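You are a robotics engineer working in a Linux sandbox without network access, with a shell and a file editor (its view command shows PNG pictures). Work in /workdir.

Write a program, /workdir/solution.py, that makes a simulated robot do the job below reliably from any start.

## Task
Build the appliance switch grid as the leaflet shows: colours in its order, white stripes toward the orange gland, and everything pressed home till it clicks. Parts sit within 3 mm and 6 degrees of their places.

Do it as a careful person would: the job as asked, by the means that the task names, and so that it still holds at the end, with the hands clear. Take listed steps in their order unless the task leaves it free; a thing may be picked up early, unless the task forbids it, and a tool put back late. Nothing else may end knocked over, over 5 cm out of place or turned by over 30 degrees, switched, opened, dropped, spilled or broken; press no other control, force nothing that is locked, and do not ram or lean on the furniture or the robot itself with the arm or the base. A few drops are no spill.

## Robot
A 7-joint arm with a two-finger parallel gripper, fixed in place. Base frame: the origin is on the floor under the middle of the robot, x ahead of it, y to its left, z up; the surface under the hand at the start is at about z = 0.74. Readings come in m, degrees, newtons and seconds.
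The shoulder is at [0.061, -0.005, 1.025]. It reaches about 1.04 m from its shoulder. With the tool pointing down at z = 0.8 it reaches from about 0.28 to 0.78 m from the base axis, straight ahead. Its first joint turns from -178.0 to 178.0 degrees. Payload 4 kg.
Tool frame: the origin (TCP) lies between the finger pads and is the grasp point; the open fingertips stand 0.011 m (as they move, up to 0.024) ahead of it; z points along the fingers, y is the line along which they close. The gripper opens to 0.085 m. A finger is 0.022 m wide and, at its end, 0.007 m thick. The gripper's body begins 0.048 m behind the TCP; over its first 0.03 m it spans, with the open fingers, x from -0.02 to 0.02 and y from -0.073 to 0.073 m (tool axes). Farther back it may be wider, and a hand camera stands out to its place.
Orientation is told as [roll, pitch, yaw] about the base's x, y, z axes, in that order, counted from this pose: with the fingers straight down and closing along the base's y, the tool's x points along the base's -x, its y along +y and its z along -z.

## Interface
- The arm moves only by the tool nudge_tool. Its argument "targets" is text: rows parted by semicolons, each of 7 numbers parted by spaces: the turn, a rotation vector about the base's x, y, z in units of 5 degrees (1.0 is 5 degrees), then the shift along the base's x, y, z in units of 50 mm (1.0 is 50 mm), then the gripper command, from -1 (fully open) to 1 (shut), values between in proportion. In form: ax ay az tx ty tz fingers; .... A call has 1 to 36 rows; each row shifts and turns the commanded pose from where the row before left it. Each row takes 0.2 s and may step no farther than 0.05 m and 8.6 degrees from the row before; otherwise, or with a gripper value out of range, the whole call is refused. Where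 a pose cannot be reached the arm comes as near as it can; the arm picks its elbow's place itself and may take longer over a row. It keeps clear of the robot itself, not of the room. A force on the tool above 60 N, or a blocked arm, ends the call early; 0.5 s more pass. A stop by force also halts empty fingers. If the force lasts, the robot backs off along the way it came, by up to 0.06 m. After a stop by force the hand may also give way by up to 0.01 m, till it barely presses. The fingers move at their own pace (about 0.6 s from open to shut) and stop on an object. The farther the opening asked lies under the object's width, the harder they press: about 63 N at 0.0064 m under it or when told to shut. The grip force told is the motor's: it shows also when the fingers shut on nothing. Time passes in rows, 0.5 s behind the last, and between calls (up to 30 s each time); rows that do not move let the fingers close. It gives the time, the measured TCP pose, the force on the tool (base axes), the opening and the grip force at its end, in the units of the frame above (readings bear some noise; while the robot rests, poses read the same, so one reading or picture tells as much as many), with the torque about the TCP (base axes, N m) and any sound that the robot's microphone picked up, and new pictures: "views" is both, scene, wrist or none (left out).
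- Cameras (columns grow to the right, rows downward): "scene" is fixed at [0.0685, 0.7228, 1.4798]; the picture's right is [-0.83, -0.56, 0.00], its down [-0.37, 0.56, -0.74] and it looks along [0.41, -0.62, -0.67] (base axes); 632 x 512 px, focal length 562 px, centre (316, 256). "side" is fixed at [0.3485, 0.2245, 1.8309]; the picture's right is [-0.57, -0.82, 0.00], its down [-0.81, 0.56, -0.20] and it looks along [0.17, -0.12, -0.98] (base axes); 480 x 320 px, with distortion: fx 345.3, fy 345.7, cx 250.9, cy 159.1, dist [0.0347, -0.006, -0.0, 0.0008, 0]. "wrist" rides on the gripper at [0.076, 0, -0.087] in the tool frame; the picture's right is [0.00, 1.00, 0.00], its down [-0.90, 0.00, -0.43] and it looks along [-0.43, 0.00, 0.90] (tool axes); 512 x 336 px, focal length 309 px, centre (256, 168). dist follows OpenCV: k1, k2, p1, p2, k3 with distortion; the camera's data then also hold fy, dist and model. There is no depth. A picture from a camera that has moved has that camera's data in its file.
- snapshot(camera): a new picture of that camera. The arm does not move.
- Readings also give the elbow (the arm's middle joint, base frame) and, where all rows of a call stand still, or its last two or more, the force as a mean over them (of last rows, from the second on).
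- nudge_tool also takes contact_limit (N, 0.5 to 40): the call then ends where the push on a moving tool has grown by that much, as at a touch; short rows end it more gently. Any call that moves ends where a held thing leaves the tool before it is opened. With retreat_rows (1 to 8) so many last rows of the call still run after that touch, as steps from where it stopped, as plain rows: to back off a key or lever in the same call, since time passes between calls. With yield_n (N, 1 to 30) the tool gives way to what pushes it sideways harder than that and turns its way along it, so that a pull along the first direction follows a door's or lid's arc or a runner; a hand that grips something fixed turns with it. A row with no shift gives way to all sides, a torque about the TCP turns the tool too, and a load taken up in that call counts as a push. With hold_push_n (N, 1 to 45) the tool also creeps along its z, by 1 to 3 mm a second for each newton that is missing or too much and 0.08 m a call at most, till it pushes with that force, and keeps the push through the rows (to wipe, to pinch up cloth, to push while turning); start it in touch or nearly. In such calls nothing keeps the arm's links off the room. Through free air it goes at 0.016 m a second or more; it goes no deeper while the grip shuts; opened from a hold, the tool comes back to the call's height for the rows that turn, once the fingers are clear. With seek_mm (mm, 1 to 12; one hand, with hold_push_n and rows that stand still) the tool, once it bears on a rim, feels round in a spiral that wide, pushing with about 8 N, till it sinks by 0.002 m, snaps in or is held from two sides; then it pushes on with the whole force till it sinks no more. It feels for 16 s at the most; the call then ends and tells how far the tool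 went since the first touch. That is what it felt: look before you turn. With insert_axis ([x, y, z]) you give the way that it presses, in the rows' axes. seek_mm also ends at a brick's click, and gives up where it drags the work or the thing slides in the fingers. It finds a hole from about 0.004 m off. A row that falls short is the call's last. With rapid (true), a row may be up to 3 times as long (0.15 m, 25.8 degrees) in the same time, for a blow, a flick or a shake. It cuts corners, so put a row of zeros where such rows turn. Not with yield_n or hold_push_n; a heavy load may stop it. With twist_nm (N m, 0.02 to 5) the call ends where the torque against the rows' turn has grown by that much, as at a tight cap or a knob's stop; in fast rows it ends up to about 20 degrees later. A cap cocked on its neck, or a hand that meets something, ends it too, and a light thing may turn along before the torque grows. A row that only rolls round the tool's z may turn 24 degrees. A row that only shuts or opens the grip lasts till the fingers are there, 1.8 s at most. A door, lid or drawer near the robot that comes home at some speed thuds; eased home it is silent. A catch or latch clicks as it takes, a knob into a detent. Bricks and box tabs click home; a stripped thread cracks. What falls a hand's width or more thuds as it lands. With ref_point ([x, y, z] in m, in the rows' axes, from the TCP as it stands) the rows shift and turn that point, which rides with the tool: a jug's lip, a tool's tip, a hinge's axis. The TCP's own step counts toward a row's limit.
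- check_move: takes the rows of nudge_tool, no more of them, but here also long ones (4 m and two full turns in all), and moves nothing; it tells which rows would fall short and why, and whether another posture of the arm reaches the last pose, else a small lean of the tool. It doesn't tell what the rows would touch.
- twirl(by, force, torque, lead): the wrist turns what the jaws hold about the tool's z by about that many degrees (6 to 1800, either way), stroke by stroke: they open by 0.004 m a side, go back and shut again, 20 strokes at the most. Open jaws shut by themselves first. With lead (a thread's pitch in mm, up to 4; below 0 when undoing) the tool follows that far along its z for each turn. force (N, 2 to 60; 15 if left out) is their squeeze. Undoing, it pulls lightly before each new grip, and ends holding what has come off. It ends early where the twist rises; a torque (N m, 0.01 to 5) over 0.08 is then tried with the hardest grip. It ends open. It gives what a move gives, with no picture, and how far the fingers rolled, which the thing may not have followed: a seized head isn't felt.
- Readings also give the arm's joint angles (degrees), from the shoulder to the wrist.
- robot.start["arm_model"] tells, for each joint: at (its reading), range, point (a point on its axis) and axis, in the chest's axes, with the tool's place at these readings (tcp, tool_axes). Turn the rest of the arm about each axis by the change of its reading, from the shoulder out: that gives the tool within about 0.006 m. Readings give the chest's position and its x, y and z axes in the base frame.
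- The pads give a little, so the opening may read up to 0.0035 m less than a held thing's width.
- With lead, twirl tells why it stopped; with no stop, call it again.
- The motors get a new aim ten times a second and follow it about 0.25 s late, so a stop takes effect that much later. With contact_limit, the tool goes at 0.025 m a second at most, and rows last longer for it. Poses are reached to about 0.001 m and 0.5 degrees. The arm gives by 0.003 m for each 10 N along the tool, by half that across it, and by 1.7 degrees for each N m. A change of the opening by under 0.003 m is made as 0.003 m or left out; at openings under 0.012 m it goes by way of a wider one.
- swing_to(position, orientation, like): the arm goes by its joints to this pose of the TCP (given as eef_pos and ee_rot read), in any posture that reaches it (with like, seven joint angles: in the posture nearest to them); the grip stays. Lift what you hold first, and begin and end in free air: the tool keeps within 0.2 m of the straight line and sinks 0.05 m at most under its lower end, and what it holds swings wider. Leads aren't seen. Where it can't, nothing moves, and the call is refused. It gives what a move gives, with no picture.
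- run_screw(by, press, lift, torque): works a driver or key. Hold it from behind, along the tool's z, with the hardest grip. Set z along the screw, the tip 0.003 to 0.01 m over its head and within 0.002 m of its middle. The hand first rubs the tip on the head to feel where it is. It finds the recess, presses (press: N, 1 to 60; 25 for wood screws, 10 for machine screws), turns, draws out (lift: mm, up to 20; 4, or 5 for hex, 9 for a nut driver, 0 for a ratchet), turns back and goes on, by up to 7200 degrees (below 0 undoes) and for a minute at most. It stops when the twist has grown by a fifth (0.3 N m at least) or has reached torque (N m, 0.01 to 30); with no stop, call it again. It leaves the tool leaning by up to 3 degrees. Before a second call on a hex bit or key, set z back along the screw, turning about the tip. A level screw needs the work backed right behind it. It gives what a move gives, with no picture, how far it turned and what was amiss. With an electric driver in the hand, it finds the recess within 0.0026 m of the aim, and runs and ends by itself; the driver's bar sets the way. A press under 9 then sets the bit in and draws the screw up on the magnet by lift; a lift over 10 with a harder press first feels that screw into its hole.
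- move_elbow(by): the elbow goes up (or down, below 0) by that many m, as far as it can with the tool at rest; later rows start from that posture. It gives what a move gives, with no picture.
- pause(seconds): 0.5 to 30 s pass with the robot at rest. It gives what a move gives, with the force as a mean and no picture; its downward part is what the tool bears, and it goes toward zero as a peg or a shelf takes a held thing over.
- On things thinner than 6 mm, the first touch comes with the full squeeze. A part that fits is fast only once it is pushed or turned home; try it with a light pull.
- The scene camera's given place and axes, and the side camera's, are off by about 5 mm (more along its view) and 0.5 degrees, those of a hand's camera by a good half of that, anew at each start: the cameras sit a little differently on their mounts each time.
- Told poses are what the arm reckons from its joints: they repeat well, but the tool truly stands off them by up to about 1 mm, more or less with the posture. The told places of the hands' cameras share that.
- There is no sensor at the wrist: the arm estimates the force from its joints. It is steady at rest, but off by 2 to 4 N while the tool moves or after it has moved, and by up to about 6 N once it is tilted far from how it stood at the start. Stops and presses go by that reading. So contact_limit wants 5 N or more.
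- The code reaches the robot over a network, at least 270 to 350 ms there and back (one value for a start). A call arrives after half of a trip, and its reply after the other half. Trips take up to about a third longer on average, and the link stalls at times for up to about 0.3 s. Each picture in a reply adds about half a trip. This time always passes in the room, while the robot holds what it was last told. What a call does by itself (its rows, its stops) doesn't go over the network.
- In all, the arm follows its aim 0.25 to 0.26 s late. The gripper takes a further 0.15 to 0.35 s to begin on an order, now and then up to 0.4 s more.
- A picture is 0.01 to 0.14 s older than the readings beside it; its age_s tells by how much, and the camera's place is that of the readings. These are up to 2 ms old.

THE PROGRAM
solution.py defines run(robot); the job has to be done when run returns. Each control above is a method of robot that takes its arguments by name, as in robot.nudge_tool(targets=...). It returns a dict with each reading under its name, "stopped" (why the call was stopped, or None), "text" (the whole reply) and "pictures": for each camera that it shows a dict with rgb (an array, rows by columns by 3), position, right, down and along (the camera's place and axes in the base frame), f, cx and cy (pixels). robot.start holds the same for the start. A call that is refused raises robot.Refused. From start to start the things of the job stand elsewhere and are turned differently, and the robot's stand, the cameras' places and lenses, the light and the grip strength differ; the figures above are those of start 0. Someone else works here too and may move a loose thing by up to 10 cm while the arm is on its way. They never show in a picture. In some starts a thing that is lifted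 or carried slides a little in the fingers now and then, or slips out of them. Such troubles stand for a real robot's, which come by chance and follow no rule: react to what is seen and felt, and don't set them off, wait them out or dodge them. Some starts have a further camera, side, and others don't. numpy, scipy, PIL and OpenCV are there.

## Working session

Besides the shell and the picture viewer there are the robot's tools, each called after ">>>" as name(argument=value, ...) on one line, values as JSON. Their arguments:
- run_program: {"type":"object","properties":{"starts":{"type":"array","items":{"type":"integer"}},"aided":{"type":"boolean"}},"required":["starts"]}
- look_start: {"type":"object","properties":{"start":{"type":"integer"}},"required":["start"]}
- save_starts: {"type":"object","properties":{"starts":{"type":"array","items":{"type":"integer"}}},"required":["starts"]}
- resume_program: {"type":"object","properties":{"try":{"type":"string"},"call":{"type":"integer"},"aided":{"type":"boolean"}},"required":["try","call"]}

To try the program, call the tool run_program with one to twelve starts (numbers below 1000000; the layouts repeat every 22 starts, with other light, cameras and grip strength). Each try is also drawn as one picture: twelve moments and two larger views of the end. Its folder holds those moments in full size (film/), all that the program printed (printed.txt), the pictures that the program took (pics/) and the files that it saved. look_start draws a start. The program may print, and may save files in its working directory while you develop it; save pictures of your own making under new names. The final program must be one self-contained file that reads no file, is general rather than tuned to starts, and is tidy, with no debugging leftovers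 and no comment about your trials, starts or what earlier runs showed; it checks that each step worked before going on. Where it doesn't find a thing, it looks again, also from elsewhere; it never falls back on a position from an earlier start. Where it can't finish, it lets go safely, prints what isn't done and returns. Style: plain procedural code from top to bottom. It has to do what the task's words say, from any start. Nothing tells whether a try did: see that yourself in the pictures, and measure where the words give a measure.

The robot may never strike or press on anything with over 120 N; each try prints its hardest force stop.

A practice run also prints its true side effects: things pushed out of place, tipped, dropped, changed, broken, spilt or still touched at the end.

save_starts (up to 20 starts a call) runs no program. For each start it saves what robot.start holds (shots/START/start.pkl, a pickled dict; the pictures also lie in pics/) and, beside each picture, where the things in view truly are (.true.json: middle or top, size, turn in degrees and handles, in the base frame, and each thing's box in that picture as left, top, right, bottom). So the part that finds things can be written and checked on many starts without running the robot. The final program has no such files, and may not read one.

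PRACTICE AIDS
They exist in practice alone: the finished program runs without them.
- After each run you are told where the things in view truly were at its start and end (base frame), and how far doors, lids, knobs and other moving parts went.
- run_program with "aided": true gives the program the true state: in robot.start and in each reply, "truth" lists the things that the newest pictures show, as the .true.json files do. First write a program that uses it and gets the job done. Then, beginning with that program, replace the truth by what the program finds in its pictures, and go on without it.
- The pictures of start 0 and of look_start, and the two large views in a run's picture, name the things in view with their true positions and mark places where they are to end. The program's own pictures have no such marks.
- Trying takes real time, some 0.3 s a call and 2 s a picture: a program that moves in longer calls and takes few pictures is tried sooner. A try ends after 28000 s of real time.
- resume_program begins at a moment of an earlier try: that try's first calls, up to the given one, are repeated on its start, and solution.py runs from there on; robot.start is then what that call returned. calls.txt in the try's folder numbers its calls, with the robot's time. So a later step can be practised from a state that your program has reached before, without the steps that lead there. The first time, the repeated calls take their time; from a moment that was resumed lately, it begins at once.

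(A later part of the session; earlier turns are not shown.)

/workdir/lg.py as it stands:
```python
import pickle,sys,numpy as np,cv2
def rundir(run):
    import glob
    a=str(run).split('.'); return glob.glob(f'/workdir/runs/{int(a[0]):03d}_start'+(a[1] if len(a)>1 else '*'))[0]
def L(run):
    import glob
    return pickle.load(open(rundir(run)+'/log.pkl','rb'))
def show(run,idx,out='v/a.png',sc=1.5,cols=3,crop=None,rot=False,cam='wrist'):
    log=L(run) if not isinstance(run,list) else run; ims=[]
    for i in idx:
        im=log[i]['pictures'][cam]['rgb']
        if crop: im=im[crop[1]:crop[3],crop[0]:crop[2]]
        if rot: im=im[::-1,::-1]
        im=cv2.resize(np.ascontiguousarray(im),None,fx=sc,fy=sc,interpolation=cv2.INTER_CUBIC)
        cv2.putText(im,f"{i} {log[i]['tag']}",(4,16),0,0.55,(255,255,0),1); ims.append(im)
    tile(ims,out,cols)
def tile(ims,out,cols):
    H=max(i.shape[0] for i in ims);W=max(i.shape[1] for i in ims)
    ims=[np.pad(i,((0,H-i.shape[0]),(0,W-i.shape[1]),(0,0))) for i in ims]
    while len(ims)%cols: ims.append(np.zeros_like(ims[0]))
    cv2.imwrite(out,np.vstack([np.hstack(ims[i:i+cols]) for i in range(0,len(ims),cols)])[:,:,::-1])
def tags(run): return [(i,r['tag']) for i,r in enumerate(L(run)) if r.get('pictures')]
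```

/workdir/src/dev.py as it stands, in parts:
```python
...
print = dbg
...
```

```bash
cd /workdir; cat sm.sh; for s in 21 64 65 66 67 68; do echo "== $s"; grep -E "inject|slipped|Stopped|built|Traceback" runs/042_start$s/out.txt | cut -c1-260; done
```

```text
#!/bin/bash
# compact view of a run: sm.sh RUN [from-call]
python3 - "$@" <<'PY'
import sys,glob,re
a=sys.argv[1].split('.'); d=glob.glob(f'/workdir/runs/{int(a[0]):03d}_start'+(a[1] if len(a)>1 else '*'))[0]; lo=int(sys.argv[2]) if len(sys.argv)>2 else 0; hi=int(sys.argv[3]) if len(sys.argv)>3 else 9999
out=[];n=0
for l in open(d+'/out.txt'):
    m=re.match(r'\[(\d+)\] (.*)',l.rstrip())
    if not m: out.append('\n'+l.rstrip()[:200]); continue
    n=int(m[1]); t=re.sub(r'\s+',' ',m[2]).replace('[ ','[').replace('array','').strip()
    if not lo<=n<=hi or t.startswith(('shift','eased','bo-mi','sight','plain')): continue
    if t.startswith('push'):
        if 'True' in t or 'stop' in t: out.append(' |click@'+t.split()[1]+(' blocked' if 'stop' in t else ''))
        continue
    t=re.sub(r'(-?\d+\.\d{3,})',lambda k:'%.2f'%float(k[1]),t)
    if t.startswith(('load','seated')): t=re.sub(r'(-?\d+\.\d+)',lambda k:'%.1f'%float(k[1]),t)
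    if t.startswith('miss'): t='gap '+t.split()[-1] if abs(float(re.findall(r'-?\d+\.\d*',t)[2]))<1.2 else t
    if t.startswith(('gap','miss','stripe')): continue
    v=[float(x) for x in re.findall(r'-?\d+\.?\d*',t)]
    if t.startswith('last look') and v[0]>.6 and v[1]>.7: continue
    if t.startswith('in rack') and v[0]>.6: continue
    if t.startswith('load') and v[0]>.6 and max(map(abs,v[1:4]))<1.6 and max(map(abs,v[4:]))<2.5: continue
    if t.startswith('seated') and v[0]>.6 and max(map(abs,v[1:]))<1.3: out.append(' ok'); continue
    if t.startswith('down at') and abs(v[2])<1.5: continue
    if t.startswith('touch at'): t='touch '+t.split()[2]
    if t.startswith('====='): out.append(f'\n[{n}] #{t.split()[1]} t{v[-1]:.0f}'); continue
    if ' merit ' in t: out.append(' >'+re.sub(r'[\[\](),]','',t).replace('tilt ','t').replace('merit ','m').replace('grip ','g').replace(' 0.',' .').replace('switch ','').replace('white ','').replace('grey ','')); continue
    out.append((f'\n[{n}] ' if not m[2].startswith(('  ','last','in rack')) else ' |')+t[:260])
print(''.join(out))
PY
== 21
[0] inject [(1, 'follow<thread', 0.0, '0 0 0 0.008 0.008 0'), (9, 'follow<thread', 0.0, '0 0 0 0.013 -0.003 0'), (13, 'follow<thread', 0.0, '0 0 0 0.001 0.011 0'), (14, 'follow<thread', 0.0, '0 0 0 -0.004 -0.009 0'), (15, 'follow<thread', 0.0, '0 0 0 -0.020 -0
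[70] The grey frame slipped out of the fingers over its seat.
[221] The yellow switch slipped out of the fingers.
[415] The white holder slipped out of the fingers over its seat.
[725] The white holder slipped out of the fingers.
[801] The white holder slipped out of the fingers.
[944] Stopped: the white holder would not go in. Not fitted: white holder, white holder, brown fuse, brown fuse, black fuse, red fuse, black cap, black cap, black cap, black cap, white plate.
== 64
[0] inject [(1, 'follow<thread', 0.0, '0 0 0 0.008 -0.006 0'), (7, 'follow<thread', 0.0, '0 0 0 -0.005 0.001 0'), (11, 'follow<thread', 0.0, '0 0 0 -0.000 -0.001 0'), (13, 'follow<thread', 0.0, '0 0 0 -0.015 0.003 0'), (15, 'follow<thread', 0.0, '0 0 0 0.004 -
[65] The grey frame slipped out of the fingers over its seat.
[85] The grey frame slipped out of the fingers.
[347] The white holder slipped out of the fingers over its seat.
[661] The white holder slipped out of the fingers.
[803] Stopped: the white holder would not go in. Not fitted: white holder, white holder, white holder, white holder, brown fuse, brown fuse, black fuse, red fuse, black cap, black cap, black cap, black cap, white plate.
== 65
[0] inject [(1, 'follow<thread', 0.0, '0 0 0 -0.001 0.009 0'), (2, 'follow<thread', 0.0, '0 0 0 0.006 -0.017 0'), (4, 'follow<thread', 0.0, '0 0 0 0.009 0.011 0'), (5, 'follow<thread', 0.0, '0 0 0 -0.007 -0.006 0')]
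[70] The grey frame slipped out of the fingers over its seat.
[97] The grey frame slipped out of the fingers over its seat.
[185] The blue switch slipped out of the fingers over its seat.
[250] The yellow switch slipped out of the fingers over its seat.
[699] The switch grid is built.
== 66
[0] inject [(1, 'follow<thread', 0.0, '0 0 0 0.001 0.014 0'), (2, 'follow<thread', 0.0, '0 0 0 0.021 -0.009 0'), (7, 'follow<thread', 0.0, '0 0 0 -0.009 -0.000 0'), (12, 'follow<thread', 0.0, '0 0 0 -0.022 0.008 0'), (15, 'follow<thread', 0.0, '0 0 0 0.013 0.0
[73] The grey frame slipped out of the fingers over its seat.
[100] The grey frame slipped out of the fingers over its seat.
[302] The white holder slipped out of the fingers.
[369] The white holder slipped out of the fingers over its seat.
[568] The brown fuse slipped out of the fingers over its seat.
[621] The black cap slipped out of the fingers over its seat.
[792] Stopped: there is no place to put the black cap down. Not fitted: black cap, black cap, black cap, white plate.
== 67
[0] inject [(4, 'follow<thread', 0.0, '0 0 0 -0.005 0.013 0'), (9, 'follow<thread', 0.0, '0 0 0 -0.020 -0.002 0'), (11, 'follow<thread', 0.0, '0 0 0 -0.013 0.006 0'), (12, 'follow<thread', 0.0, '0 0 0 0.007 -0.011 0'), (17, 'follow<thread', 0.0, '0 0 0 0.002 -
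[195] The blue switch slipped out of the fingers over its seat.
[494] The white holder slipped out of the fingers over its seat.
[922] Stopped: the white holder would not go in. Not fitted: white holder, white holder, brown fuse, brown fuse, black fuse, red fuse, black cap, black cap, black cap, black cap, white plate.
== 68
[0] inject [(1, 'follow<thread', 0.0, '0 0 0 0.006 -0.003 0'), (2, 'follow<thread', 0.0, '0 0 0 0.007 0.001 0'), (3, 'follow<thread', 0.0, '0 0 0 -0.032 0.012 0'), (13, 'follow<thread', 0.0, '0 0 0 0.004 -0.003 0'), (14, 'follow<thread', 0.0, '0 0 0 -0.002 0.0
[66] The grey frame slipped out of the fingers over its seat.
[93] The grey frame slipped out of the fingers over its seat.
[151] The green switch slipped out of the fingers over its seat.
[594] The black fuse slipped out of the fingers over its seat.
[879] Stopped: a black fuse cannot be gripped. Not fitted: black fuse, red fuse, black cap, black cap, black cap, black cap, white plate.
```

```bash
cd /workdir && ./sm.sh 42.21 400 600 | cut -c1-2500; echo; echo ======; ./sm.sh 42.64 60 140 | cut -c1-2000;  ./sm.sh 42.64 340 460 | cut -c1-2000; echo; echo =====; ./sm.sh 42.67 480 600 | cut -c1-2000
```

```text
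 >holder .56 -0.14 .76 t0 m1.51 g26 0 .16 final
[415] The white holder slipped out of the fingers over its seat. |seated 0.4 [-1.5 0.6 -1.0] [-0.1 0.1 1.4] |tumbled holder [0.54 -0. 0.8 ] 0.47 0.42 [0.49 0.41 -0.77] |tumbled holder [0.52 0.02 0.75] 0.35 0.41 [0.99 -0.11 0.04] |tumbled holder [0.54 0.07 0.83] 0.57 0.38 [0.39 -0.81 -0.44] |tumbled holder [0.52 0.11 0.79] 0.58 0.42 [-0.23 0.2 0.95] |tumbled holder [0.52 0.03 0.76] 0.52 0.41 [0.14 -0.11 0.98] |tumbled holder [0.54 0.03 0.81] 0.69 0.35 [-0.36 0.38 -0.85] |tumbled holder [0.52 0.11 0.78] 0.49 0.47 [0.34 0.44 -0.83] |tumbled holder [0.52 0.11 0.79] 0.57 0.46 [-0.28 0.95 0.12] |tumbled holder [0.62 0.09 0.75] 0.69 0.81 [1. 0.02 0.09] |tumbled holder [0.62 0.09 0.75] 0.69 0.81 [1. 0.01 0.06] >holder .71 -0.36 .75 t85 m1.46 g26 20 .94 .54 -0.2  .76 0 65 |load 0.8 [-0.9 -0.0 2.2] [-0.0 -0.5 0. ] |down at [-0.41 0.76 -1.58] >holder .54 -0.2 .76 t0 m1.55 g26 0 .16 final |touch 36.6 |touch 36.7 |touch 37.6 |touch 37.6 |sought 37.8 [2.13 2.04] |touch 38.1 |touch 38.0 |sought 38.2 [0.59 -1.35] |touch 38.2 |touch 38.3 |sought 38.1 [-2.27 -5.11] >holder .56 -0.14 .76 t0 m1.54 g26 0 .0 final |last look 0.8 0.68 |touch 37.5 |touch 37.5 |load 0.8 [1.0 0.0 -1.6] [-0. -0.2 -0. ] |touch 38.7 |touch 38.8 |sought 38.8 [-0.29 -4.94]

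======
 |load 0.6 [-0.5 -0.0 0.3] [0.1 -1.4 -0.2]
[65] The grey frame slipped out of the fingers over its seat. |seated 0.7 [0.4 -0.1 1.5] [0.0 0.1 -0.1] |fingertips at 0.91 |click@24
[76] #3 t160 >frame .69 .41 .74 t0 m1.67 g61 15 .52 .34 .58 .74 0 15
[85] The grey frame slipped out of the fingers. >frame .69 .41 .74 t0 m1.66 g61 15 .52 .34 .58 .74 0 15 >frame .34 .58 .74 t0 m1.72 g61 0 .02 final |load 0.6 [-0.2 -0.0 0.3] [0.0 0.1 -0.1] |touch 1.0 |click@33 ok
[125] #4 t248 >green .51 -0.04 .75 t85 m1.75 g26 25 1.85 .58 -0.02 .76 0 60
 |load 0.7 [0.9 -0. 2.1] [-0.1 -0.1 0.0]
[347] The white holder slipped out of the fingers over its seat. |seated 0.3 [0.2 -0.2 -1.0] [0.1 0.1 0.2] |tumbled holder [0.62 0.26 0.79] 0.6 0.47 [0.12 -0.48 -0.87] |tumbled holder [0.62 0.26 0.78] 0.59 0.48 [-0.12 0.5 -0.86] |tumbled holder [0.63 0.22 0.78] 0.58 0.36 [-0.13 -0.93 0.35] |tumbled holder [0.63 0.22 0.76] 0.24 0.37 [-0.1 -0.05 -0.99] |tumbled holder [0.62 0.26 0.78] 0.56 0.5 [-0.23 -0.06 0.97] |tumbled holder [0.62 0.26 0.79] 0.53 0.41 [-0.11 0.51 -0.85] |tumbled holder [0.6 0.25 0.75] 0.81 1.0 [1. 0.01 0.09] |tumbled holder [0.55 0.23 0.82] 0.39 0.27 [-0.53 -0.29 0.79] |tumbled holder [0.62 0.14 0.79] 0.5 0.47 [-0.06 0.22 0.97] |tumbled holder [0.62 0.14 0.79] 0.42 0.39 [0.31 -0.3 -0.9 ] >holder .49 .06 .75 t85 m1.64 g26 20 2.45 .56 .  .76 0 65 |load 0.9 [-2.4 -0.0 1.1] [-0.0 -0.9 0. ] >holder .56 -0. .76 t0 m1.51 g26 0 .16 final

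=====
 >holder .58 -0.04 .76 t0 m1.5 g26 0 .16 final
[494] The white holder slipped out of the fingers over its seat. |seated 0.4 [-1.1 1.2 2.9] [-0.1 -0.2 -1.1] |tumbled holder [0.62 0.19 0.75] 0.66 0.76 [1. -0.02 0.1 ] |tumbled holder [0.62 0.19 0.75] 0.61 0.76 [0.99 -0.03 0.11] |tumbled holder [0.72 0.21 0.81] 0.62 0.45 [-0.1 0.96 -0.25] |tumbled holder [0.72 0.21 0.76] 0.61 0.6 [-0.08 -0.09 -0.99] |tumbled holder [0.73 0.2 0.8 ] 0.54 0.38 [0.14 0.14 0.98] |tumbled holder [0.72 0.21 0.81] 0.69 0.4 [-0.14 0.98 -0.15] |tumbled holder [0.7 0.2 0.76] 0.68 0.92 [0. -0.01 1. ] |tumbled holder [0.7 0.2 0.76] 0.67 0.94 [0. -0.02 1. ] |tumbled holder [0.73 0.11 0.81] 0.62 0.43 [0.07 -0.18 0.98] |tumbled holder [0.72 0.09 0.78] 0.42 0.37 [0.12 -0.83 0.55] |tumbled holder [0.66 0.1 0.82] 0.52 0.31 [-0.61 0.78 -0.11] |tumbled holder [0.66 0.1 0.81] 0.51 0.31 [0.44 0.89 -0.14] |tumbled holder [0.64 0.13 0.81] 0.6 0.35 [-0.58 -0.01 -0.81] |tumbled holder [0.64 0.12 0.81] 0.61 0.36 [0.96 -0.1 0.26]
```

```bash
cd /workdir && ./sm.sh 42.66 560 800 | cut -c1-2500; echo; echo ======; ./sm.sh 42.68 590 900 | cut -c1-2500; cat src/p5.py
```

```text
[568] The brown fuse slipped out of the fingers over its seat. |seated 0.6 [0.1 0.8 -2.6] [-0.1 0.1 -0.0]
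[571] #14 t1209 >black fuse .67 -0.14 .75 t0 m0 g6 5 .49 final |touch 2.2 ok
[588] #15 t1247 >red fuse .67 -0.23 .75 t0 m0 g6 0 .44 final |touch 0.9 ok
[605] #16 t1285 |hollow 1 10 0.02 >black cap .5 .22 .75 t0 m1.7 g17 0 .01 final
[621] The black cap slipped out of the fingers over its seat. ok |fingertips at 0.92 |click@33
[633] #17 t1333 |hollow 1 10 0.01 >black cap .47 .27 .75 t0 m1.73 g17 0 .01 final |touch 5.7 |seated 0.5 [-0.0 0.7 -2.6 ] [-0.0 -0.0 -0. ] |tumbled cap [0.63 0.41 0.76] 0.48 0.35 [-0.36 -0.43 -0.83] |tumbled cap [0.63 0.41 0.75] 0.49 0.3 [-0.3 -0.86 0.41] |tumbled cap [0.65 -0.65 0.84] -0.2 0.16 [0.89 0.04 0.46] |tumbled cap [0.66 -0.66 0.82] -0.2 0.15 [0.21 0.62 -0.75] |tumbled cap [0.59 0.34 0.75] -0.41 0.18 [0.02 -0. 1. ] |tumbled cap [0.59 0.34 0.75] -0.47 0.13 [0.04 0.03 1. ] |tumbled cap [0.63 0.4 0.76] 0.6 0.48 [0.49 0.6 0.64] |tumbled cap [0.63 0.4 0.75] 0.52 0.35 [0.79 -0.33 -0.51] |tumbled cap [0.63 0.44 0.75] 0.49 0.32 [-0.48 0.24 0.85] |tumbled cap [0.63 0.44 0.77] 0.48 0.34 [-0.65 -0.71 0.27] |hollow 1 10 0.04 >black cap .71 .06 .75 t0 m1.74 g17 0 .08 final |load 0.7 [-0.0 0.0 -2.0] [0.0 -0.1 0. ] |touch 19.5 |touch 19.8 |touch 17.8 |touch 16.3 |sought 14.5 [3.1 1.56] |load 0.6 [-0.1 -0. -1.1] [-0. 0.2 -0. ] |touch 14.9 |touch 14.9 |sought 16.1 [-4.3 4.81] |load 0.5 [-0.0 -0.0 -0.0] [-0.0 0.1 -0. ] |touch 15.0 |touch 15.2 |sought 14.6 [-0.59 -0.43]
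[792] Stopped: there is no place to put the black cap down. Not fitted: black cap, black cap, black cap, white plate.
[797] real time 1421 in calls 1304 pictures 185

======
 |load 0.6 [-0.1 0.0 -1.0] [-0.0 0.0 0. ]
[594] The black fuse slipped out of the fingers over its seat. |seated 0.3 [-0.0 0.0 -0.2] [-0. 0. 0.] |tumbled fuse [0.53 -0.02 0.75] 0.42 0.25 [0.04 0.12 -0.99] |tumbled fuse [0.53 -0.02 0.75] 0.38 0.24 [-0.17 -0.03 0.98] |tumbled fuse [0.61 0.32 0.74] 0.46 0.17 [-0. 1. 0.07] |tumbled fuse [0.61 0.32 0.74] 0.46 0.17 [0.01 1. 0.05] |tumbled fuse [0.51 0.45 0.8 ] -0.57 0.19 [0.36 -0.4 -0.84] |tumbled fuse [0.53 0.45 0.76] 0.32 0.79 [-0.28 -0.22 -0.94] |tumbled fuse [0.39 0.67 0.75] 0.49 0.21 [-0.54 -0.04 -0.84] |tumbled fuse [0.4 0.66 0.75] 0.53 0.31 [-0.03 -0.1 0.99] |tumbled fuse [0.46 0.82 0.75] 1.04 0.54 [0.06 0.18 0.98] |tumbled fuse [0.48 0.85 0.74] 0.62 0.38 [0.01 1. 0.02] |tumbled fuse [0.76 0.62 0.75] 0.59 0.1 [0.03 -0.02 1. ] |tumbled fuse [0.76 0.62 0.75] 0.59 0.1 [0.03 -0.02 1. ] |tumbled fuse [0.68 -0.1 0.74] 0.96 0.62 [0.01 1. 0.05] |tumbled fuse [0.68 -0.1 0.74] 0.97 0.64 [0.01 0.99 0.11] |tumbled fuse [0.61 -0.47 0.84] -0.34 0.13 [0.55 0.25 -0.8 ] |tumbled fuse [0.56 -0.55 0.74] 0.04 0.23 [-0.01 1. 0.07] |tumbled fuse [0.4 0.67 0.75] 0.53 0.34 [-0.05 -0.05 1. ] |tumbled fuse [0.4 0.67 0.75] 0.55 0.34 [-0.05 -0.06 1. ] |tumbled fuse [0.63 0.52 0.77] 0.71 0.47 [-0.99 -0.1 -0.05] |tumbled fuse [0.63 0.52 0.77] 0.73 0.46 [0.99 -0.11 0.07] |tumbled fuse [0.53 -0.02 0.75] 0.45 0.25 [-0.16 -0.03 0.99] |tumbled fuse [0.53 -0.02 0.75] 0.36 0.23 [-0.13 0.06 0.99] |tumbled fuse [0.61 0.31 0.74] 0.48 0.19 [0.01 1. -0.03] |tumbled fuse [0.61 0.31 0.74] 0.49 0.22 [-0.01 1. -0.03] |tumbled fuse [0.5 0.46 0.82] -0.63 0.19 [0.36 0.07 -0.93] |tumbled fuse [0.53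 0.45 0.77] 0.21 0.68 [0.77 0.56 -0.29] |tumbled fuse [0.5 0.85 0.75] 0.59 0.42 [-0.08 0.99 0.07] |tumbled fuse [0.48 0.85 0.74] 0.59 0.37 [0.1 0.99 0. ] |tumbled fuse [0.68 -0.12 0.74] 1.0 0.69 [0.01 1. 0.04] |tumbled fuse [0.68 -0.12 0.74] 1.0 0.69 [0.01 1. 0.04] |tumbled fuse [0.54 -0.55 0.74] 0.1 0.22 [-0. 1. -0.02] |tumbled fuse [0.56 -0.55 0.74] 0.14 0.25 [-0.01 1. 0.03] >plate .55 .52 .77 t0 m1.4 g61 5 1.16 .34 .56 .74 0 5 |last look 0.55 0.99 |load 0.6 [1.1 -0.1 -0.7] [0.1 0.1 0.1] |tumbled fuse [0.4 0.67 0.75] 0.55 0.36 [0.05 -0.05 1. ] |tumbled fuse [0.39 0.67 0.75] 0.51 0.22 [-0.16 -0.49 0.86] |tumbled fuse [0.53 0.55 0.74] 1.05 0.56 [0.03 1. -0. ] |tumbled fuse [0.53 0.55 0.74] 1.03 0.62 [-0.01 1. 0.08] >plate .34 .56 .75 t0 m1.63 g61 0 1.12 .48 -0.12 .74 0 0
[869] unwound [-14.1, 23.1, 1.3, 84.4, -0.3, 72.4, 15.3] [-14.1, 15.1, 1.1, 84.8, -0.4, 40.3, 0.1] |tumbled fuse [0.6 0.58 0.75] 1.13 0.52 [-0.03 1. -0.01] |tumbled fuse [0.6 0.58 0.74] 1.14 0.57 [0.04 1. 0. ]
[879] Stopped: a black fuse cannot be gripped. Not fitted: black fuse, red fuse, black cap, black cap, black cap, black cap, white plate.
[880] real time 1391 in calls 1196 pictures 253


# ---------------------------------------------------------------- choosing a grip and a place to go with it

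def stand_up_grip(kind):
    """About the grip, in a lying part's frame, with which it can be stood up."""
    return pose(turn(Y, 65) @ TOOL_DOWN, (0.026, 0, 0.026) if kind in ROUND else (0.0135, 0, 0.0225))


def make_hold(kind, axis, centre, width, play, lowest=-50, final=False, skews=(0,)):
    """A pair of faces to grip. In the plane between the fingers: where the pads bear, and what is in their way.

    Far out, the hand cannot line up with every part; gripped askew, the part swings into line as the jaws shut.
    """
    shape, centre, width = S.shapes[kind], np.multiply(centre, MM), width * MM
    plane = np.array([v for v in (Z, X, Y) if v @ axis == 0])
    grid = centre + np.mgrid[-40:40.1:0.5, -40:40.1:0.5].reshape(2, -1).T * MM @ plane

    def solid(distance):
        return [distance_to(shape, grid + side * distance * axis) < 0.1 * MM for side in (-1, 1)]

    in_way = grid[:, 2] < lowest * MM
    for distance in np.arange(width / 2 + 0.6 * MM, width / 2 + (play / 2 + 7) * MM, 2 * MM):
        in_way |= np.any(solid(distance), axis=0)
    return SimpleNamespace(axis=axis, centre=centre, plane=plane, width=width, gap=width + play * MM, final=final,
                           skews=skews, grid=grid, in_way=in_way,
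                           face=grid[np.all(solid(width / 2 - 0.4 * MM), axis=0) & ~in_way])


def make_holds():
    """Frames and the plate are gripped through two windows, modules by the neck. Final holds suit the fitting."""
    holds = dict(frame=[make_hold("frame", X, (0, 0, 5), 61.2, 11, 1, True),
                        make_hold("frame", Y, (0, 0, 5), 54, 12, 1)],
                 plate=[make_hold("plate", X, (0, y, 14.5), 61.2, 10, lowest, lowest > 10)
                        for y in (-30, 30) for lowest in (11.5, 4)],
                 fuse=[make_hold("fuse", Y, (0, 0, 20), 6.4, 10, 15.5, True),
                       make_hold("fuse", Y, (0, 0, 16), 6.4, 10, 2), make_hold("fuse", Z, (0, 0, 12.65), 25.3, 10),
                       make_hold("fuse", Y, (0, 0, 23), 6.4, 6, 17)],
                 cap=[make_hold("cap", Y, (0, 0, 9), 16.6, 12, 2.5, True), make_hold("cap", Y, (0, 0, 7), 16.6, 12),
                      make_hold("cap", Z, (0, 0, 7.7), 15.4, 10)])
    for kind in ("switch", "holder"):
        holds[kind] = [make_hold(kind, Y, (0, 0, 8), 26, 12, final=True), make_hold(kind, Y, (0, 0, -11), 42, 12),
                       make_hold(kind, X, (0, 0, -8), 21.5, 12)]
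    for kind, z, width in (("frame", 5, 54), ("switch", -13, 42), ("holder", -13, 42)):
        holds[kind].append(make_hold(kind, Y, (0, 0, z), width, 30, skews=(-27, -18, -9, 9, 18, 27)))
    holds["holder"].append(make_hold("holder", Z, (0, 0, -5.25), 37.5, 12))
    holds["switch"] += [make_hold("switch", Z, (0, y, -10.5), 27, 12) for y in (-18, 18)]  # beside the rocker
    return holds


def place_pads(hold, R, obstacles):
    """Poses of the hand, in the part's frame and turned by R, that lay the pads on the faces; each with that area.

    The first lays them on best. The second stays farther back, for when something is in the way.
    """
    shifts = np.arange(-9, 9.1)[:, None] * MM

    def depth_to_touch(points, margin):
        x, _, z = ((points - hold.centre) @ R).T
        return z - margin + np.interp((np.abs(x - shifts) - margin) / MM, (8, 10.1, 11, 11.1), (0, 0.9, 3, 1000)) * MM

    face = depth_to_touch(hold.face[::3], 0)
    depth = np.minimum(depth_to_touch(obstacles, MM).min(1), 0.012)
    area = 0.75 * (face < depth[:, None]).sum(1)
    k = np.argmax(area * (1 - np.abs(shifts[:, 0]) / 0.04))
    return [(pose(R, hold.centre + R @ (shifts[k, 0], 0, deep - tip_ahead(hold.width))), 0.75 * (face[k] < deep).sum())
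            for deep in (depth[k], depth[k] - 0.004)]


def backed(H, distance):
    return moved(H, -distance * H[:3, 2])


def tilt(H):
    return angle(H[:3, 2], -Z)


def strain(H, gap, things):
    """How awkward it is to come to H along the fingers and to rise from it; infinite if it cannot be done."""
    spare = spare_reach(H, backed(H, APPROACH), moved(H, 0.05 * Z))
    if spare < 2:
        return np.inf
    room, height = np.min([hand_room(backed(H, back), gap, things) for back in (0, 0.015, 0.03, APPROACH)], axis=0)
    if room < 1.5 * MM or height < 0.8 * MM:
        return np.inf
    return (tilt(H) / 45) ** 2 + 2 * ramp(spare, 20, 2) + 2 * ramp(room, 0.008, 0.001)


def obstacles_for(hold, T, support):
    """Points between the fingers' planes that the pads must not pass: of the part at T, the bench and its support."""
    lowest = apply(T, hold.grid)[:, 2] - abs(T[2, :3] @ hold.axis) * (hold.gap / 2 + 0.007)
    in_way = (hold.in_way | (lowest < S.bench + MM)).reshape(161, 161).astype("u1")
    coarse = hold.grid.reshape(161, 161, 3)[::2, ::2].reshape(-1, 3)
    for thing, side, distance in itertools.product(support, (-1, 1), (hold.width / 2, hold.gap / 2 + 0.007)):
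        room = distance_to(S.shapes[thing.kind], apply(inv(thing.T) @ T, coarse + side * distance * hold.axis))
        in_way |= cv2.resize(room.reshape(81, 81), (161, 161)) < 0.8 * MM
    return hold.grid[(in_way > cv2.erode(in_way, None)).ravel()]


def suits_fitting(kind, hold, G):
    return hold.final and tilt(G) < (31 if kind == "fuse" else 4)


def twins_at_rest(kind, rest):
    """The turns that let a part on its side lie on another side of the same shape."""
    return [T for T in twins(kind) if T[2, 2] > 0] if rest[2, 2] < 0.9 else [np.eye(4)]


def leans_for(kind, hold, rest):
    """The hand's turns on the hold with which the part can then rest so, or with no rest, be fitted.

    Each comes with the hand's tilt at that time, and with what is then in the way of the pads.
    """
    rests = [rest @ twin for twin in twins_at_rest(kind, rest)] if rest is not None else []
    obstacles, leans = functools.cache(lambda k: obstacles_for(hold, rests[k], [])), []
    for lean in range(0, 360, 5):
        z = turn(hold.axis, lean) @ -hold.plane[0]
        R = np.c_[np.cross(hold.axis, z), hold.axis, z]
        tilts = [tilt(T @ pose(R)) for T in rests]
        if not rests and suits_fitting(kind, hold, pose(R)):
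            leans.append((R, 0, np.zeros((0, 3))))
        elif rests and min(tilts) < 72 and not (kind == "plate" and hold.final):
            leans.append((R, min(tilts), obstacles(np.argmin(tilts))))
    return leans


def grips_on(thing, rest):
    """The ways to grip the thing where it lies so that it can then rest so, or be fitted; the best first."""
    kind, things = thing.kind, others(thing)
    points = apply(thing.T, S.shapes[kind].points)
    close = 0.011 if kind in ROUND and not thing.fixed else 0.004 if thing.tumbled else -np.inf
    support = [t for t in things if room_around(points, 0, [t]) < close]
    level = pose(turn(Z, heading(thing.T[2, :2])))
    sides = [level @ twin for twin in twins(kind)] if kind in ROUND else [np.eye(4)]
    grips = []
    for hold in S.holds[kind]:
        leans = leans_for(kind, hold, rest)
        for side, skew in itertools.product(sides, hold.skews):
            swing = turn(thing.T[2, :3], skew)
            twin = side @ pose(swing, hold.centre - swing @ hold.centre)
            T = thing.T @ twin
            usable = [lean for lean in leans if tilt(T @ pose(lean[0])) < 61]
            if not usable or abs(T[2, :3] @ hold.axis) > (0.8 if thing.tumbled and kind not in ROUND else 0.2):
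                continue
            obstacles = obstacles_for(hold, T, support)
            for R, later, later_obstacles in usable:
                pads = place_pads(hold, R, np.vstack([obstacles, later_obstacles]))
                for (shallow, (G, area)), flip in itertools.product(enumerate(pads), (0, 180)):
                    G, share = G @ pose(turn(Z, flip)), area / min(len(hold.face) / 4, 200)
                    H = T @ G
                    if share > 0.12 and spare_reach(H) > 2:
                        cost = ((tilt(H) / 45) ** 2 + 3 * ramp(share, 0.7, 0.1) + abs(joints_for(H)[0][6]) / 500
                                + shallow + (not hold.final) + 2 * (skew != 0) + abs(skew) / 20)
                        grips.append(SimpleNamespace(hold=hold, twin=twin, G=G, H=H, cost=cost, later=(later / 45) ** 2,
                                                     avoid=others() if skew else things))
    best = {}  # of grips that sit alike on the part, only the handiest
    for grip in sorted(grips, key=lambda grip: grip.cost):
        key = id(grip.hold), *(grip.G[:3] / MM).round().ravel()
        rival = best[key].cost if key in best else np.inf
        if grip.cost < rival - 0.05:
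            grip.cost += strain(grip.H, grip.hold.gap, grip.avoid)
            if grip.cost < rival:
                best[key] = grip
    return sorted(best.values(), key=lambda grip: grip.cost + grip.later)


def seat_for(place, thing, hold, G):
    """The pose in its place that the thing can be brought to with this grip, or None."""
    if not suits_fitting(thing.kind, hold, G):
        return None
    if thing.kind == "plate":
        seat = twin_nearest("plate", place.T, thing.T)
        return seat if (seat[:3, :3] @ hold.centre) @ S.box.T[:3, 0] > 0 and spare_reach(seat @ G) > 8 else None
    best = np.inf, None
    for twin in twins(thing.kind):
        H = place.T @ twin @ G
        across = abs(H[:3, 1] @ S.box.T[:3, 0])
        if thing.kind not in ROUND or across > 0.99 or tilt(G) > 4:
            cost = strain(H, hold.width + 0.004, others(thing, S.box, place.site)) if thing.kind in ROUND else 0
            cost += abs(joints_for(H)[0][6]) / 500 - across / 2
            if cost < best[0]:
                best = cost, place.T @ twin
    return best[1]


def rest_for(thing, rest, hold, G, spots):
    """A pose on the bench, resting in the given way, that the thing can be brought to with this grip; or None."""
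    best, things = (7, None), others(thing)
    if max(hand_room(rest @ twin @ G, hold.gap, [])[1] for twin in twins_at_rest(thing.kind, rest)) < 0.8 * MM:
        return best
    for rank, cell in enumerate(spots):
        yaws = heading(cell - S.shoulder) + np.arange(0, 360, 20)
        for yaw in [heading(thing.T[:3, 0])] if thing.kind == "plate" else yaws:
            base = pose(turn(Z, yaw), cell * (1, 1, 0)) @ rest
            later = None
            for twin in twins_at_rest(thing.kind, rest):
                H = base @ twin @ G
                cost = 0.1 * rank + abs(joints_for(H)[0][6]) / 200
                if abs(H[2, 1]) < 0.2 and tilt(H) < 72 and cost + (tilt(H) / 45) ** 2 < best[0]:
                    if later is None:
                        later = strain(base @ stand_up_grip(thing.kind), 0.038, things) if rest[2, 2] < 0.9 else 0
                    cost += later if cost + later > best[0] else later + strain(H, hold.gap, things)
                    if cost < best[0]:
                        best = cost, base @ twin
    return best


def ways_to_rest(kind):
    """How a part may be put down on the way: upright, or else on its side."""
    standing, lying = np.eye(3), turn(Y, -90 if kind in ROUND else -85)
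    return [resting(kind, R) for R in ([standing] if kind in ("frame", "plate") else [standing, lying])]


def rest_for_load():
    """A free place on the bench for the held part, as it sits in the fingers; or None."""
    load = S.load
    spots = free_spots(S.shapes[load.kind].radius, others(), S.aim[:3, 3])
    for rest in ways_to_rest(load.kind):
        goal = rest_for(load, rest, load.hold, inv(load.held), spots)[1]
        if goal is not None:
            return goal
    return None


def plan_move(thing, place):
    """A grip on the thing and its goal: its place if that grip allows it, else a handier pose on the bench."""
    for grip in grips_on(thing, None) if place is not None else ():
        if seat_for(place, thing, grip.hold, grip.G) is not None:
            return grip, None
    spots = free_spots(S.shapes[thing.kind].radius, others(thing), middle(thing))
    for rest in ways_to_rest(thing.kind):
        best = np.inf, None, None
        for grip in grips_on(thing, rest)[:24]:
            if grip.cost + grip.later + 0.5 < best[0]:
                cost, T = rest_for(thing, rest, grip.hold, grip.G, spots)
                if T is not None and grip.cost + cost < best[0]:
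                    best = grip.cost + cost, grip, T
        if best[1] is not None:
            return best[1:]
    return None, None


def plan_slide(thing):
    """A pose of the shut fingers beside the thing, and a shift that slides it to a handier place; or None."""
    points, centre, things = apply(thing.T, S.shapes[thing.kind].points), middle(thing), others(thing)
    if points[:, 2].min() > S.bench + 0.003:
        return None
    height, outward = max(points[:, 2].max() - S.bench - 0.008, 0.003), heading(centre - S.shoulder)
    best = -0.02, None
    for yaw in heading(S.box.T[:3, 0]) + np.arange(0, 360, 15):
        way = turn(Z, yaw) @ X
        shift = 0.075 * way
        rooms = [min(room_around(points + k / 4 * shift + 0.003 * Z, 0, things), 0.04) for k in range(5)]
        before, after = (max(abs(norm((p - S.shoulder)[:2]) - 0.55), 0.15) for p in (centre, centre + shift))
        if (min(rooms) < min(rooms[0] - 0.001, 0.003) or after > max(before - 0.03, 0.25)
                or not well_on_bench(centre + shift)):
            continue
        gain = rooms[-1] - rooms[0] + 0.5 * (before - after)
        stances = [(outward + 180, lean) for lean in (0, 25, 45, 57)] + [(yaw + 90, 0), (yaw - 90, 0)]
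        for (facing, lean), aside in itertools.product(stances, (0, 0.009, -0.009)):
            if gain - abs(aside) < best[0]:
                continue
            tips = pose(turn(Z, facing) @ turn(Y, lean) @ TOOL_DOWN, centre + aside * np.cross(Z, way))
            H = backed(tips, tip_ahead(0))
            H = moved(H, (height - hand_room(H, 0, [])[1]) * Z)
            while hand_room(H, 0, [thing])[0] < 0.004:
                H = moved(H, -0.002 * way)
            effort = strain(H, 0, others()) + max(strain(moved(H, k / 2 * shift), 0, things) for k in (1, 2))
            if gain - abs(aside) - 0.001 * effort > best[0]:
                best = gain - abs(aside) - 0.001 * effort, (H, shift)
    return best[1]
```

```bash
cd /workdir && python3 -c "
from lg import *
ims=[]
for run,c in (('42.21',415),('42.64',347),('42.67',494),('42.66',568),('42.68',594)):
    log=L(run); idx=[i for i,r in enumerate(log) if r.get('pictures') and i>=c][:3]
    for i in idx:
        im=log[i]['pictures']['wrist']['rgb'].copy(); cv2.putText(im,f'{run} {i} '+log[i]['tag'][10:40],(4,16),0,0.5,(255,255,0),1); ims.append(im)
tile(ims,'v/a.png',3)
"
```

```text
(no output)
```

View /workdir/v/a.png

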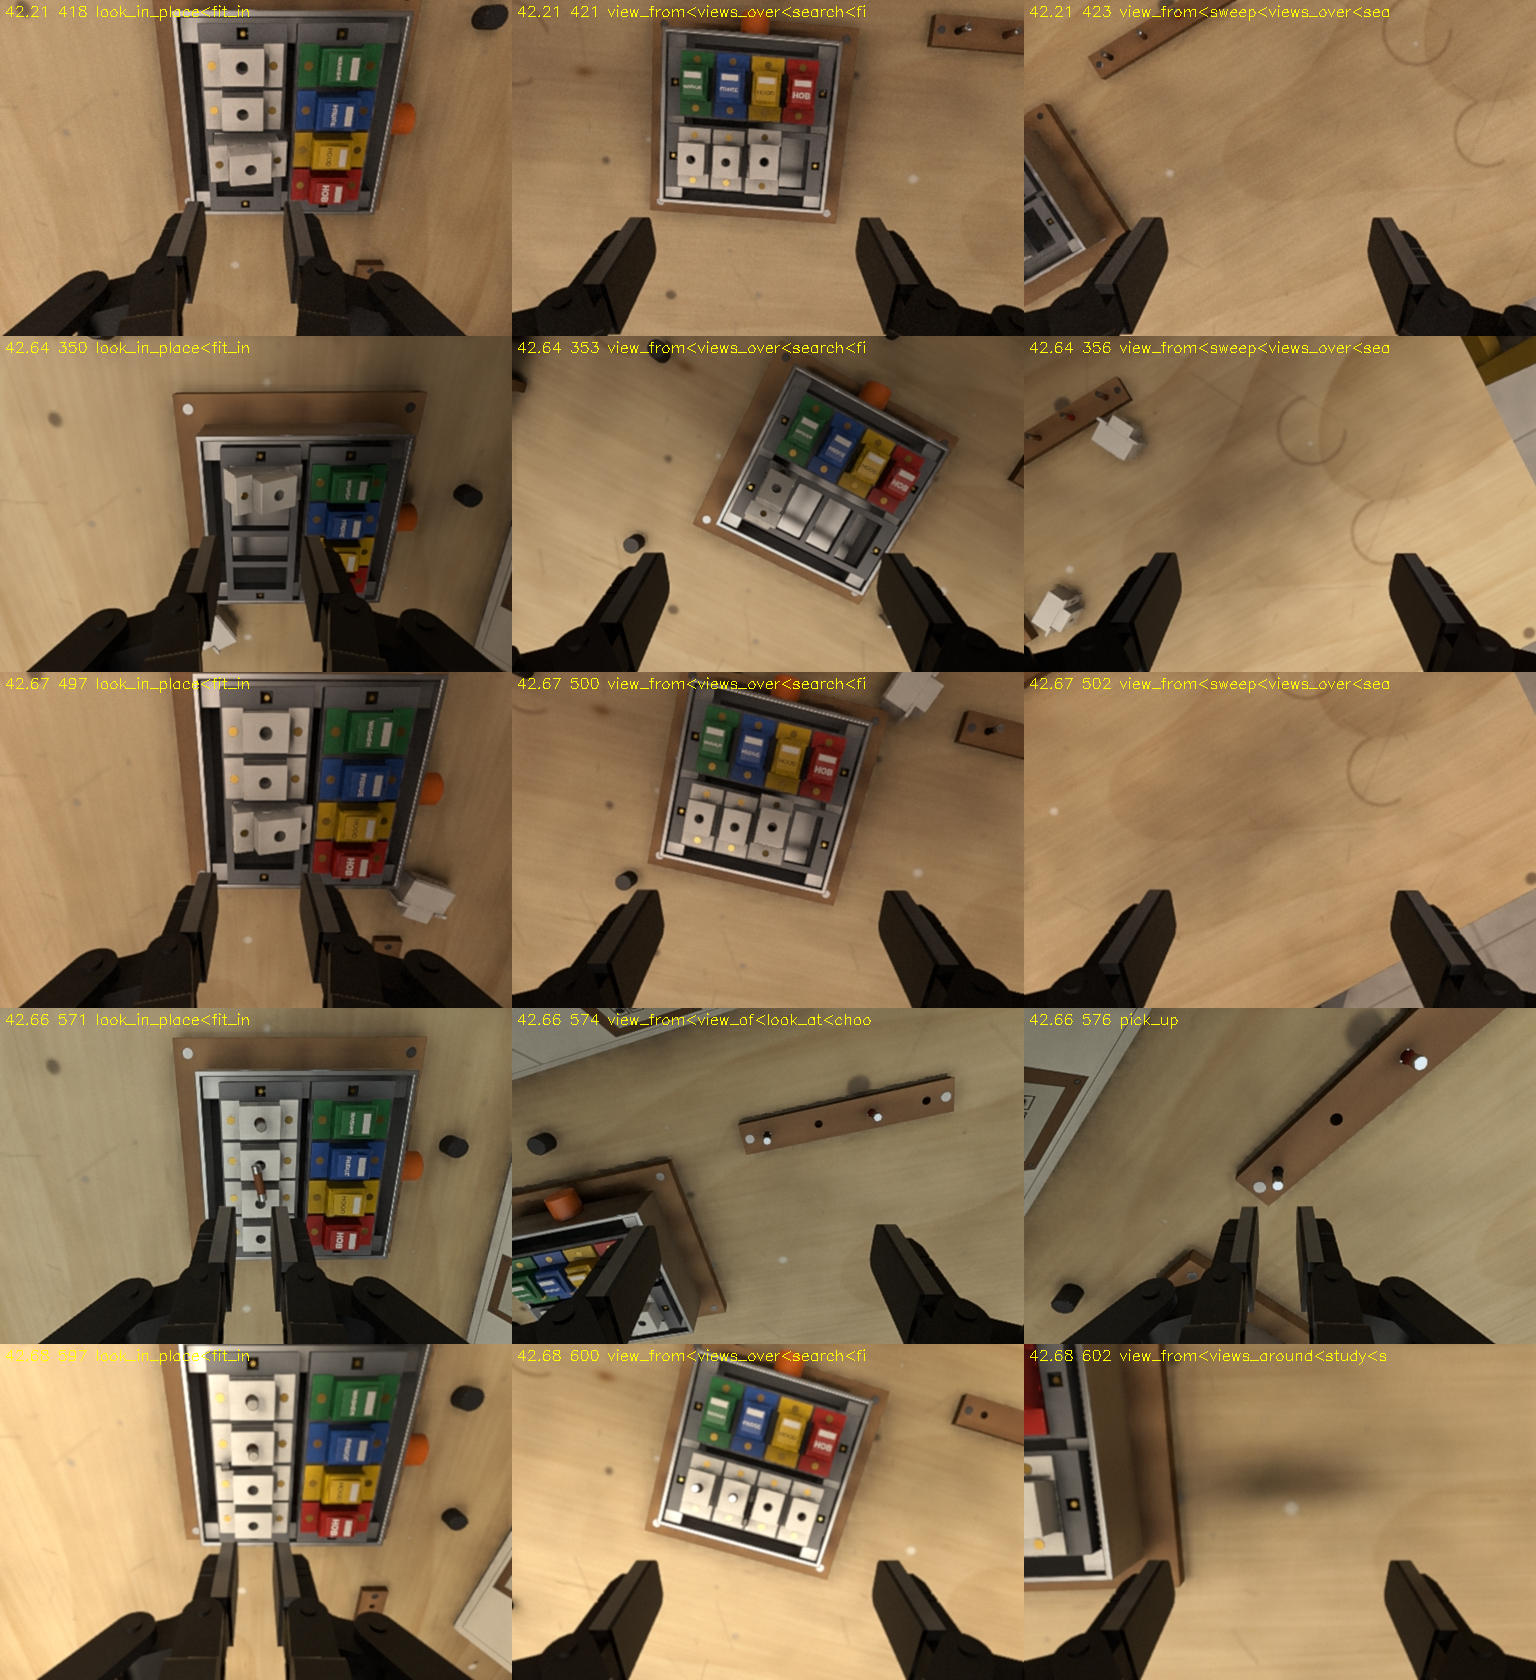

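```bash
cd /workdir && python3 - <<'EOF'
import glob,re,collections,numpy as np
d=collections.defaultdict(list); ft=collections.defaultdict(list)
for f in sorted(glob.glob('runs/0[34]*/out.txt')):
    if '042_' in f: continue
    for l in open(f):
        if '=====' in l: k=l.split()[3]
        if 'seated' in l: d[k].append([float(x) for x in re.findall(r'-?\d+\.\d*',l)])
        if 'fingertips at' in l: ft[k].append(round(float(l.split()[-1]),1))
np.set_printoptions(precision=2,suppress=True)
for k,v in d.items():
    v=np.array(v); print(k,len(v),'support',np.percentile(v[:,0],[0,5,50]),'dz',np.percentile(v[:,3],[0,2,50,98,100]),'tips',sorted(ft[k])[:3],sorted(ft[k])[-3:],len(ft[k]))
EOF
for s in 21 65 66 67 68; do grep -A4 "over its seat" runs/042_start$s/out.txt | grep -E "slipped|seated|fingertips" | cut -c1-100; done
```

```text
frame 59 support [0.67 0.68 0.8 ] dz [0.16 0.18 0.42 0.6  0.6 ] tips [] [] 0
switch 109 support [0.62 0.69 0.8 ] dz [-0.13 -0.09  0.5   1.31  1.41] tips [] [] 0
holder 104 support [0.64 0.7  0.82] dz [-0.75 -0.67 -0.2   1.48  1.85] tips [] [] 0
fuse 101 support [0.69 0.75 0.82] dz [-1.5  -1.23  0.02  1.46  2.79] tips [] [] 0
cap 92 support [0.66 0.69 0.79] dz [-0.48 -0.29  0.45  2.08  2.67] tips [] [] 0
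plate 22 support [0.82 0.83 0.88] dz [0.4  0.44 0.81 0.94 0.95] tips [-0.9, -0.6, -0.6] [0.5, 0.6, 0.8] 22
[70] The grey frame slipped out of the fingers over its seat.
[73]   seated 0.76 [0.   0.25 1.34] [-0.03  0.1  -0.06]
[76]   fingertips at 0.607244605553281
[415] The white holder slipped out of the fingers over its seat.
[418]   seated 0.39 [-1.49  0.58 -0.98] [-0.08  0.14  1.41]
[70] The grey frame slipped out of the fingers over its seat.
[73]   seated 0.81 [ 0.35 -0.06  1.5 ] [ 0.02 -0.05  0.07]
[76]   fingertips at 1.2302633218079784
[97] The grey frame slipped out of the fingers over its seat.
[100]   seated 0.83 [-0.48  0.06  1.43] [-0.03  0.51  0.12]
[103]   fingertips at 0.89404633600354
[185] The blue switch slipped out of the fingers over its seat.
[188]   seated 0.25 [-1.28  0.57 -1.33] [ 0.01 -0.09 -0.66]
[250] The yellow switch slipped out of the fingers over its seat.
[253]   seated 0.58 [-1.58  0.54 17.23] [-0.37 -0.85 -1.  ]
[256]   fingertips at 20.718068863258775
[73] The grey frame slipped out of the fingers over its seat.
[76]   seated 0.79 [-0.16  0.1   1.55] [-0.09  0.11  0.15]
[79]   fingertips at 1.1397322490445116
[100] The grey frame slipped out of the fingers over its seat.
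[103]   seated 0.8 [ 0.19 -0.14  1.59] [0.04 0.63 0.38]
[106]   fingertips at 0.6582987334902146
[369] The white holder slipped out of the fingers over its seat.
[372]   seated 0.68 [ 2.03  0.48 16.38] [-0.19  0.79  1.13]
[375]   fingertips at 14.49834493193125
[568] The brown fuse slipped out of the fingers over its seat.
[571]   seated 0.58 [ 0.12  0.84 -2.58] [-0.1   0.05 -0.01]
[621] The black cap slipped out of the fingers over its seat.
[624]   seated 0.79 [-0.15 -0.12  0.62] [-0.09  0.02 -0.  ]
[627]   fingertips at 0.9158508382222097
[195] The blue switch slipped out of the fingers over its seat.
[198]   seated 0.27 [1.3  0.27 1.57] [-0.02 -0.12 -0.58]
[494] The white holder slipped out of the fingers over its seat.
[497]   seated 0.37 [-1.12  1.22  2.92] [-0.11 -0.17 -1.13]
[66] The grey frame slipped out of the fingers over its seat.
[69]   seated 0.7 [0.2  0.03 1.36] [-0.06  0.09  0.07]
[72]   fingertips at 0.9645806380617072
[93] The grey frame slipped out of the fingers over its seat.
[96]   seated 0.66 [-0.03  0.03  1.41] [0.03 0.27 0.1 ]
[99]   fingertips at 0.6237806642028776
[151] The green switch slipped out of the fingers over its seat.
[154]   seated 0.34 [ 0.39  0.21 -1.26] [ 0.01  0.12 -0.45]
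[594] The black fuse slipped out of the fingers over its seat.
[597]   seated 0.3 [-0.01  0.02 -0.21] [-0.  0.  0.]
```

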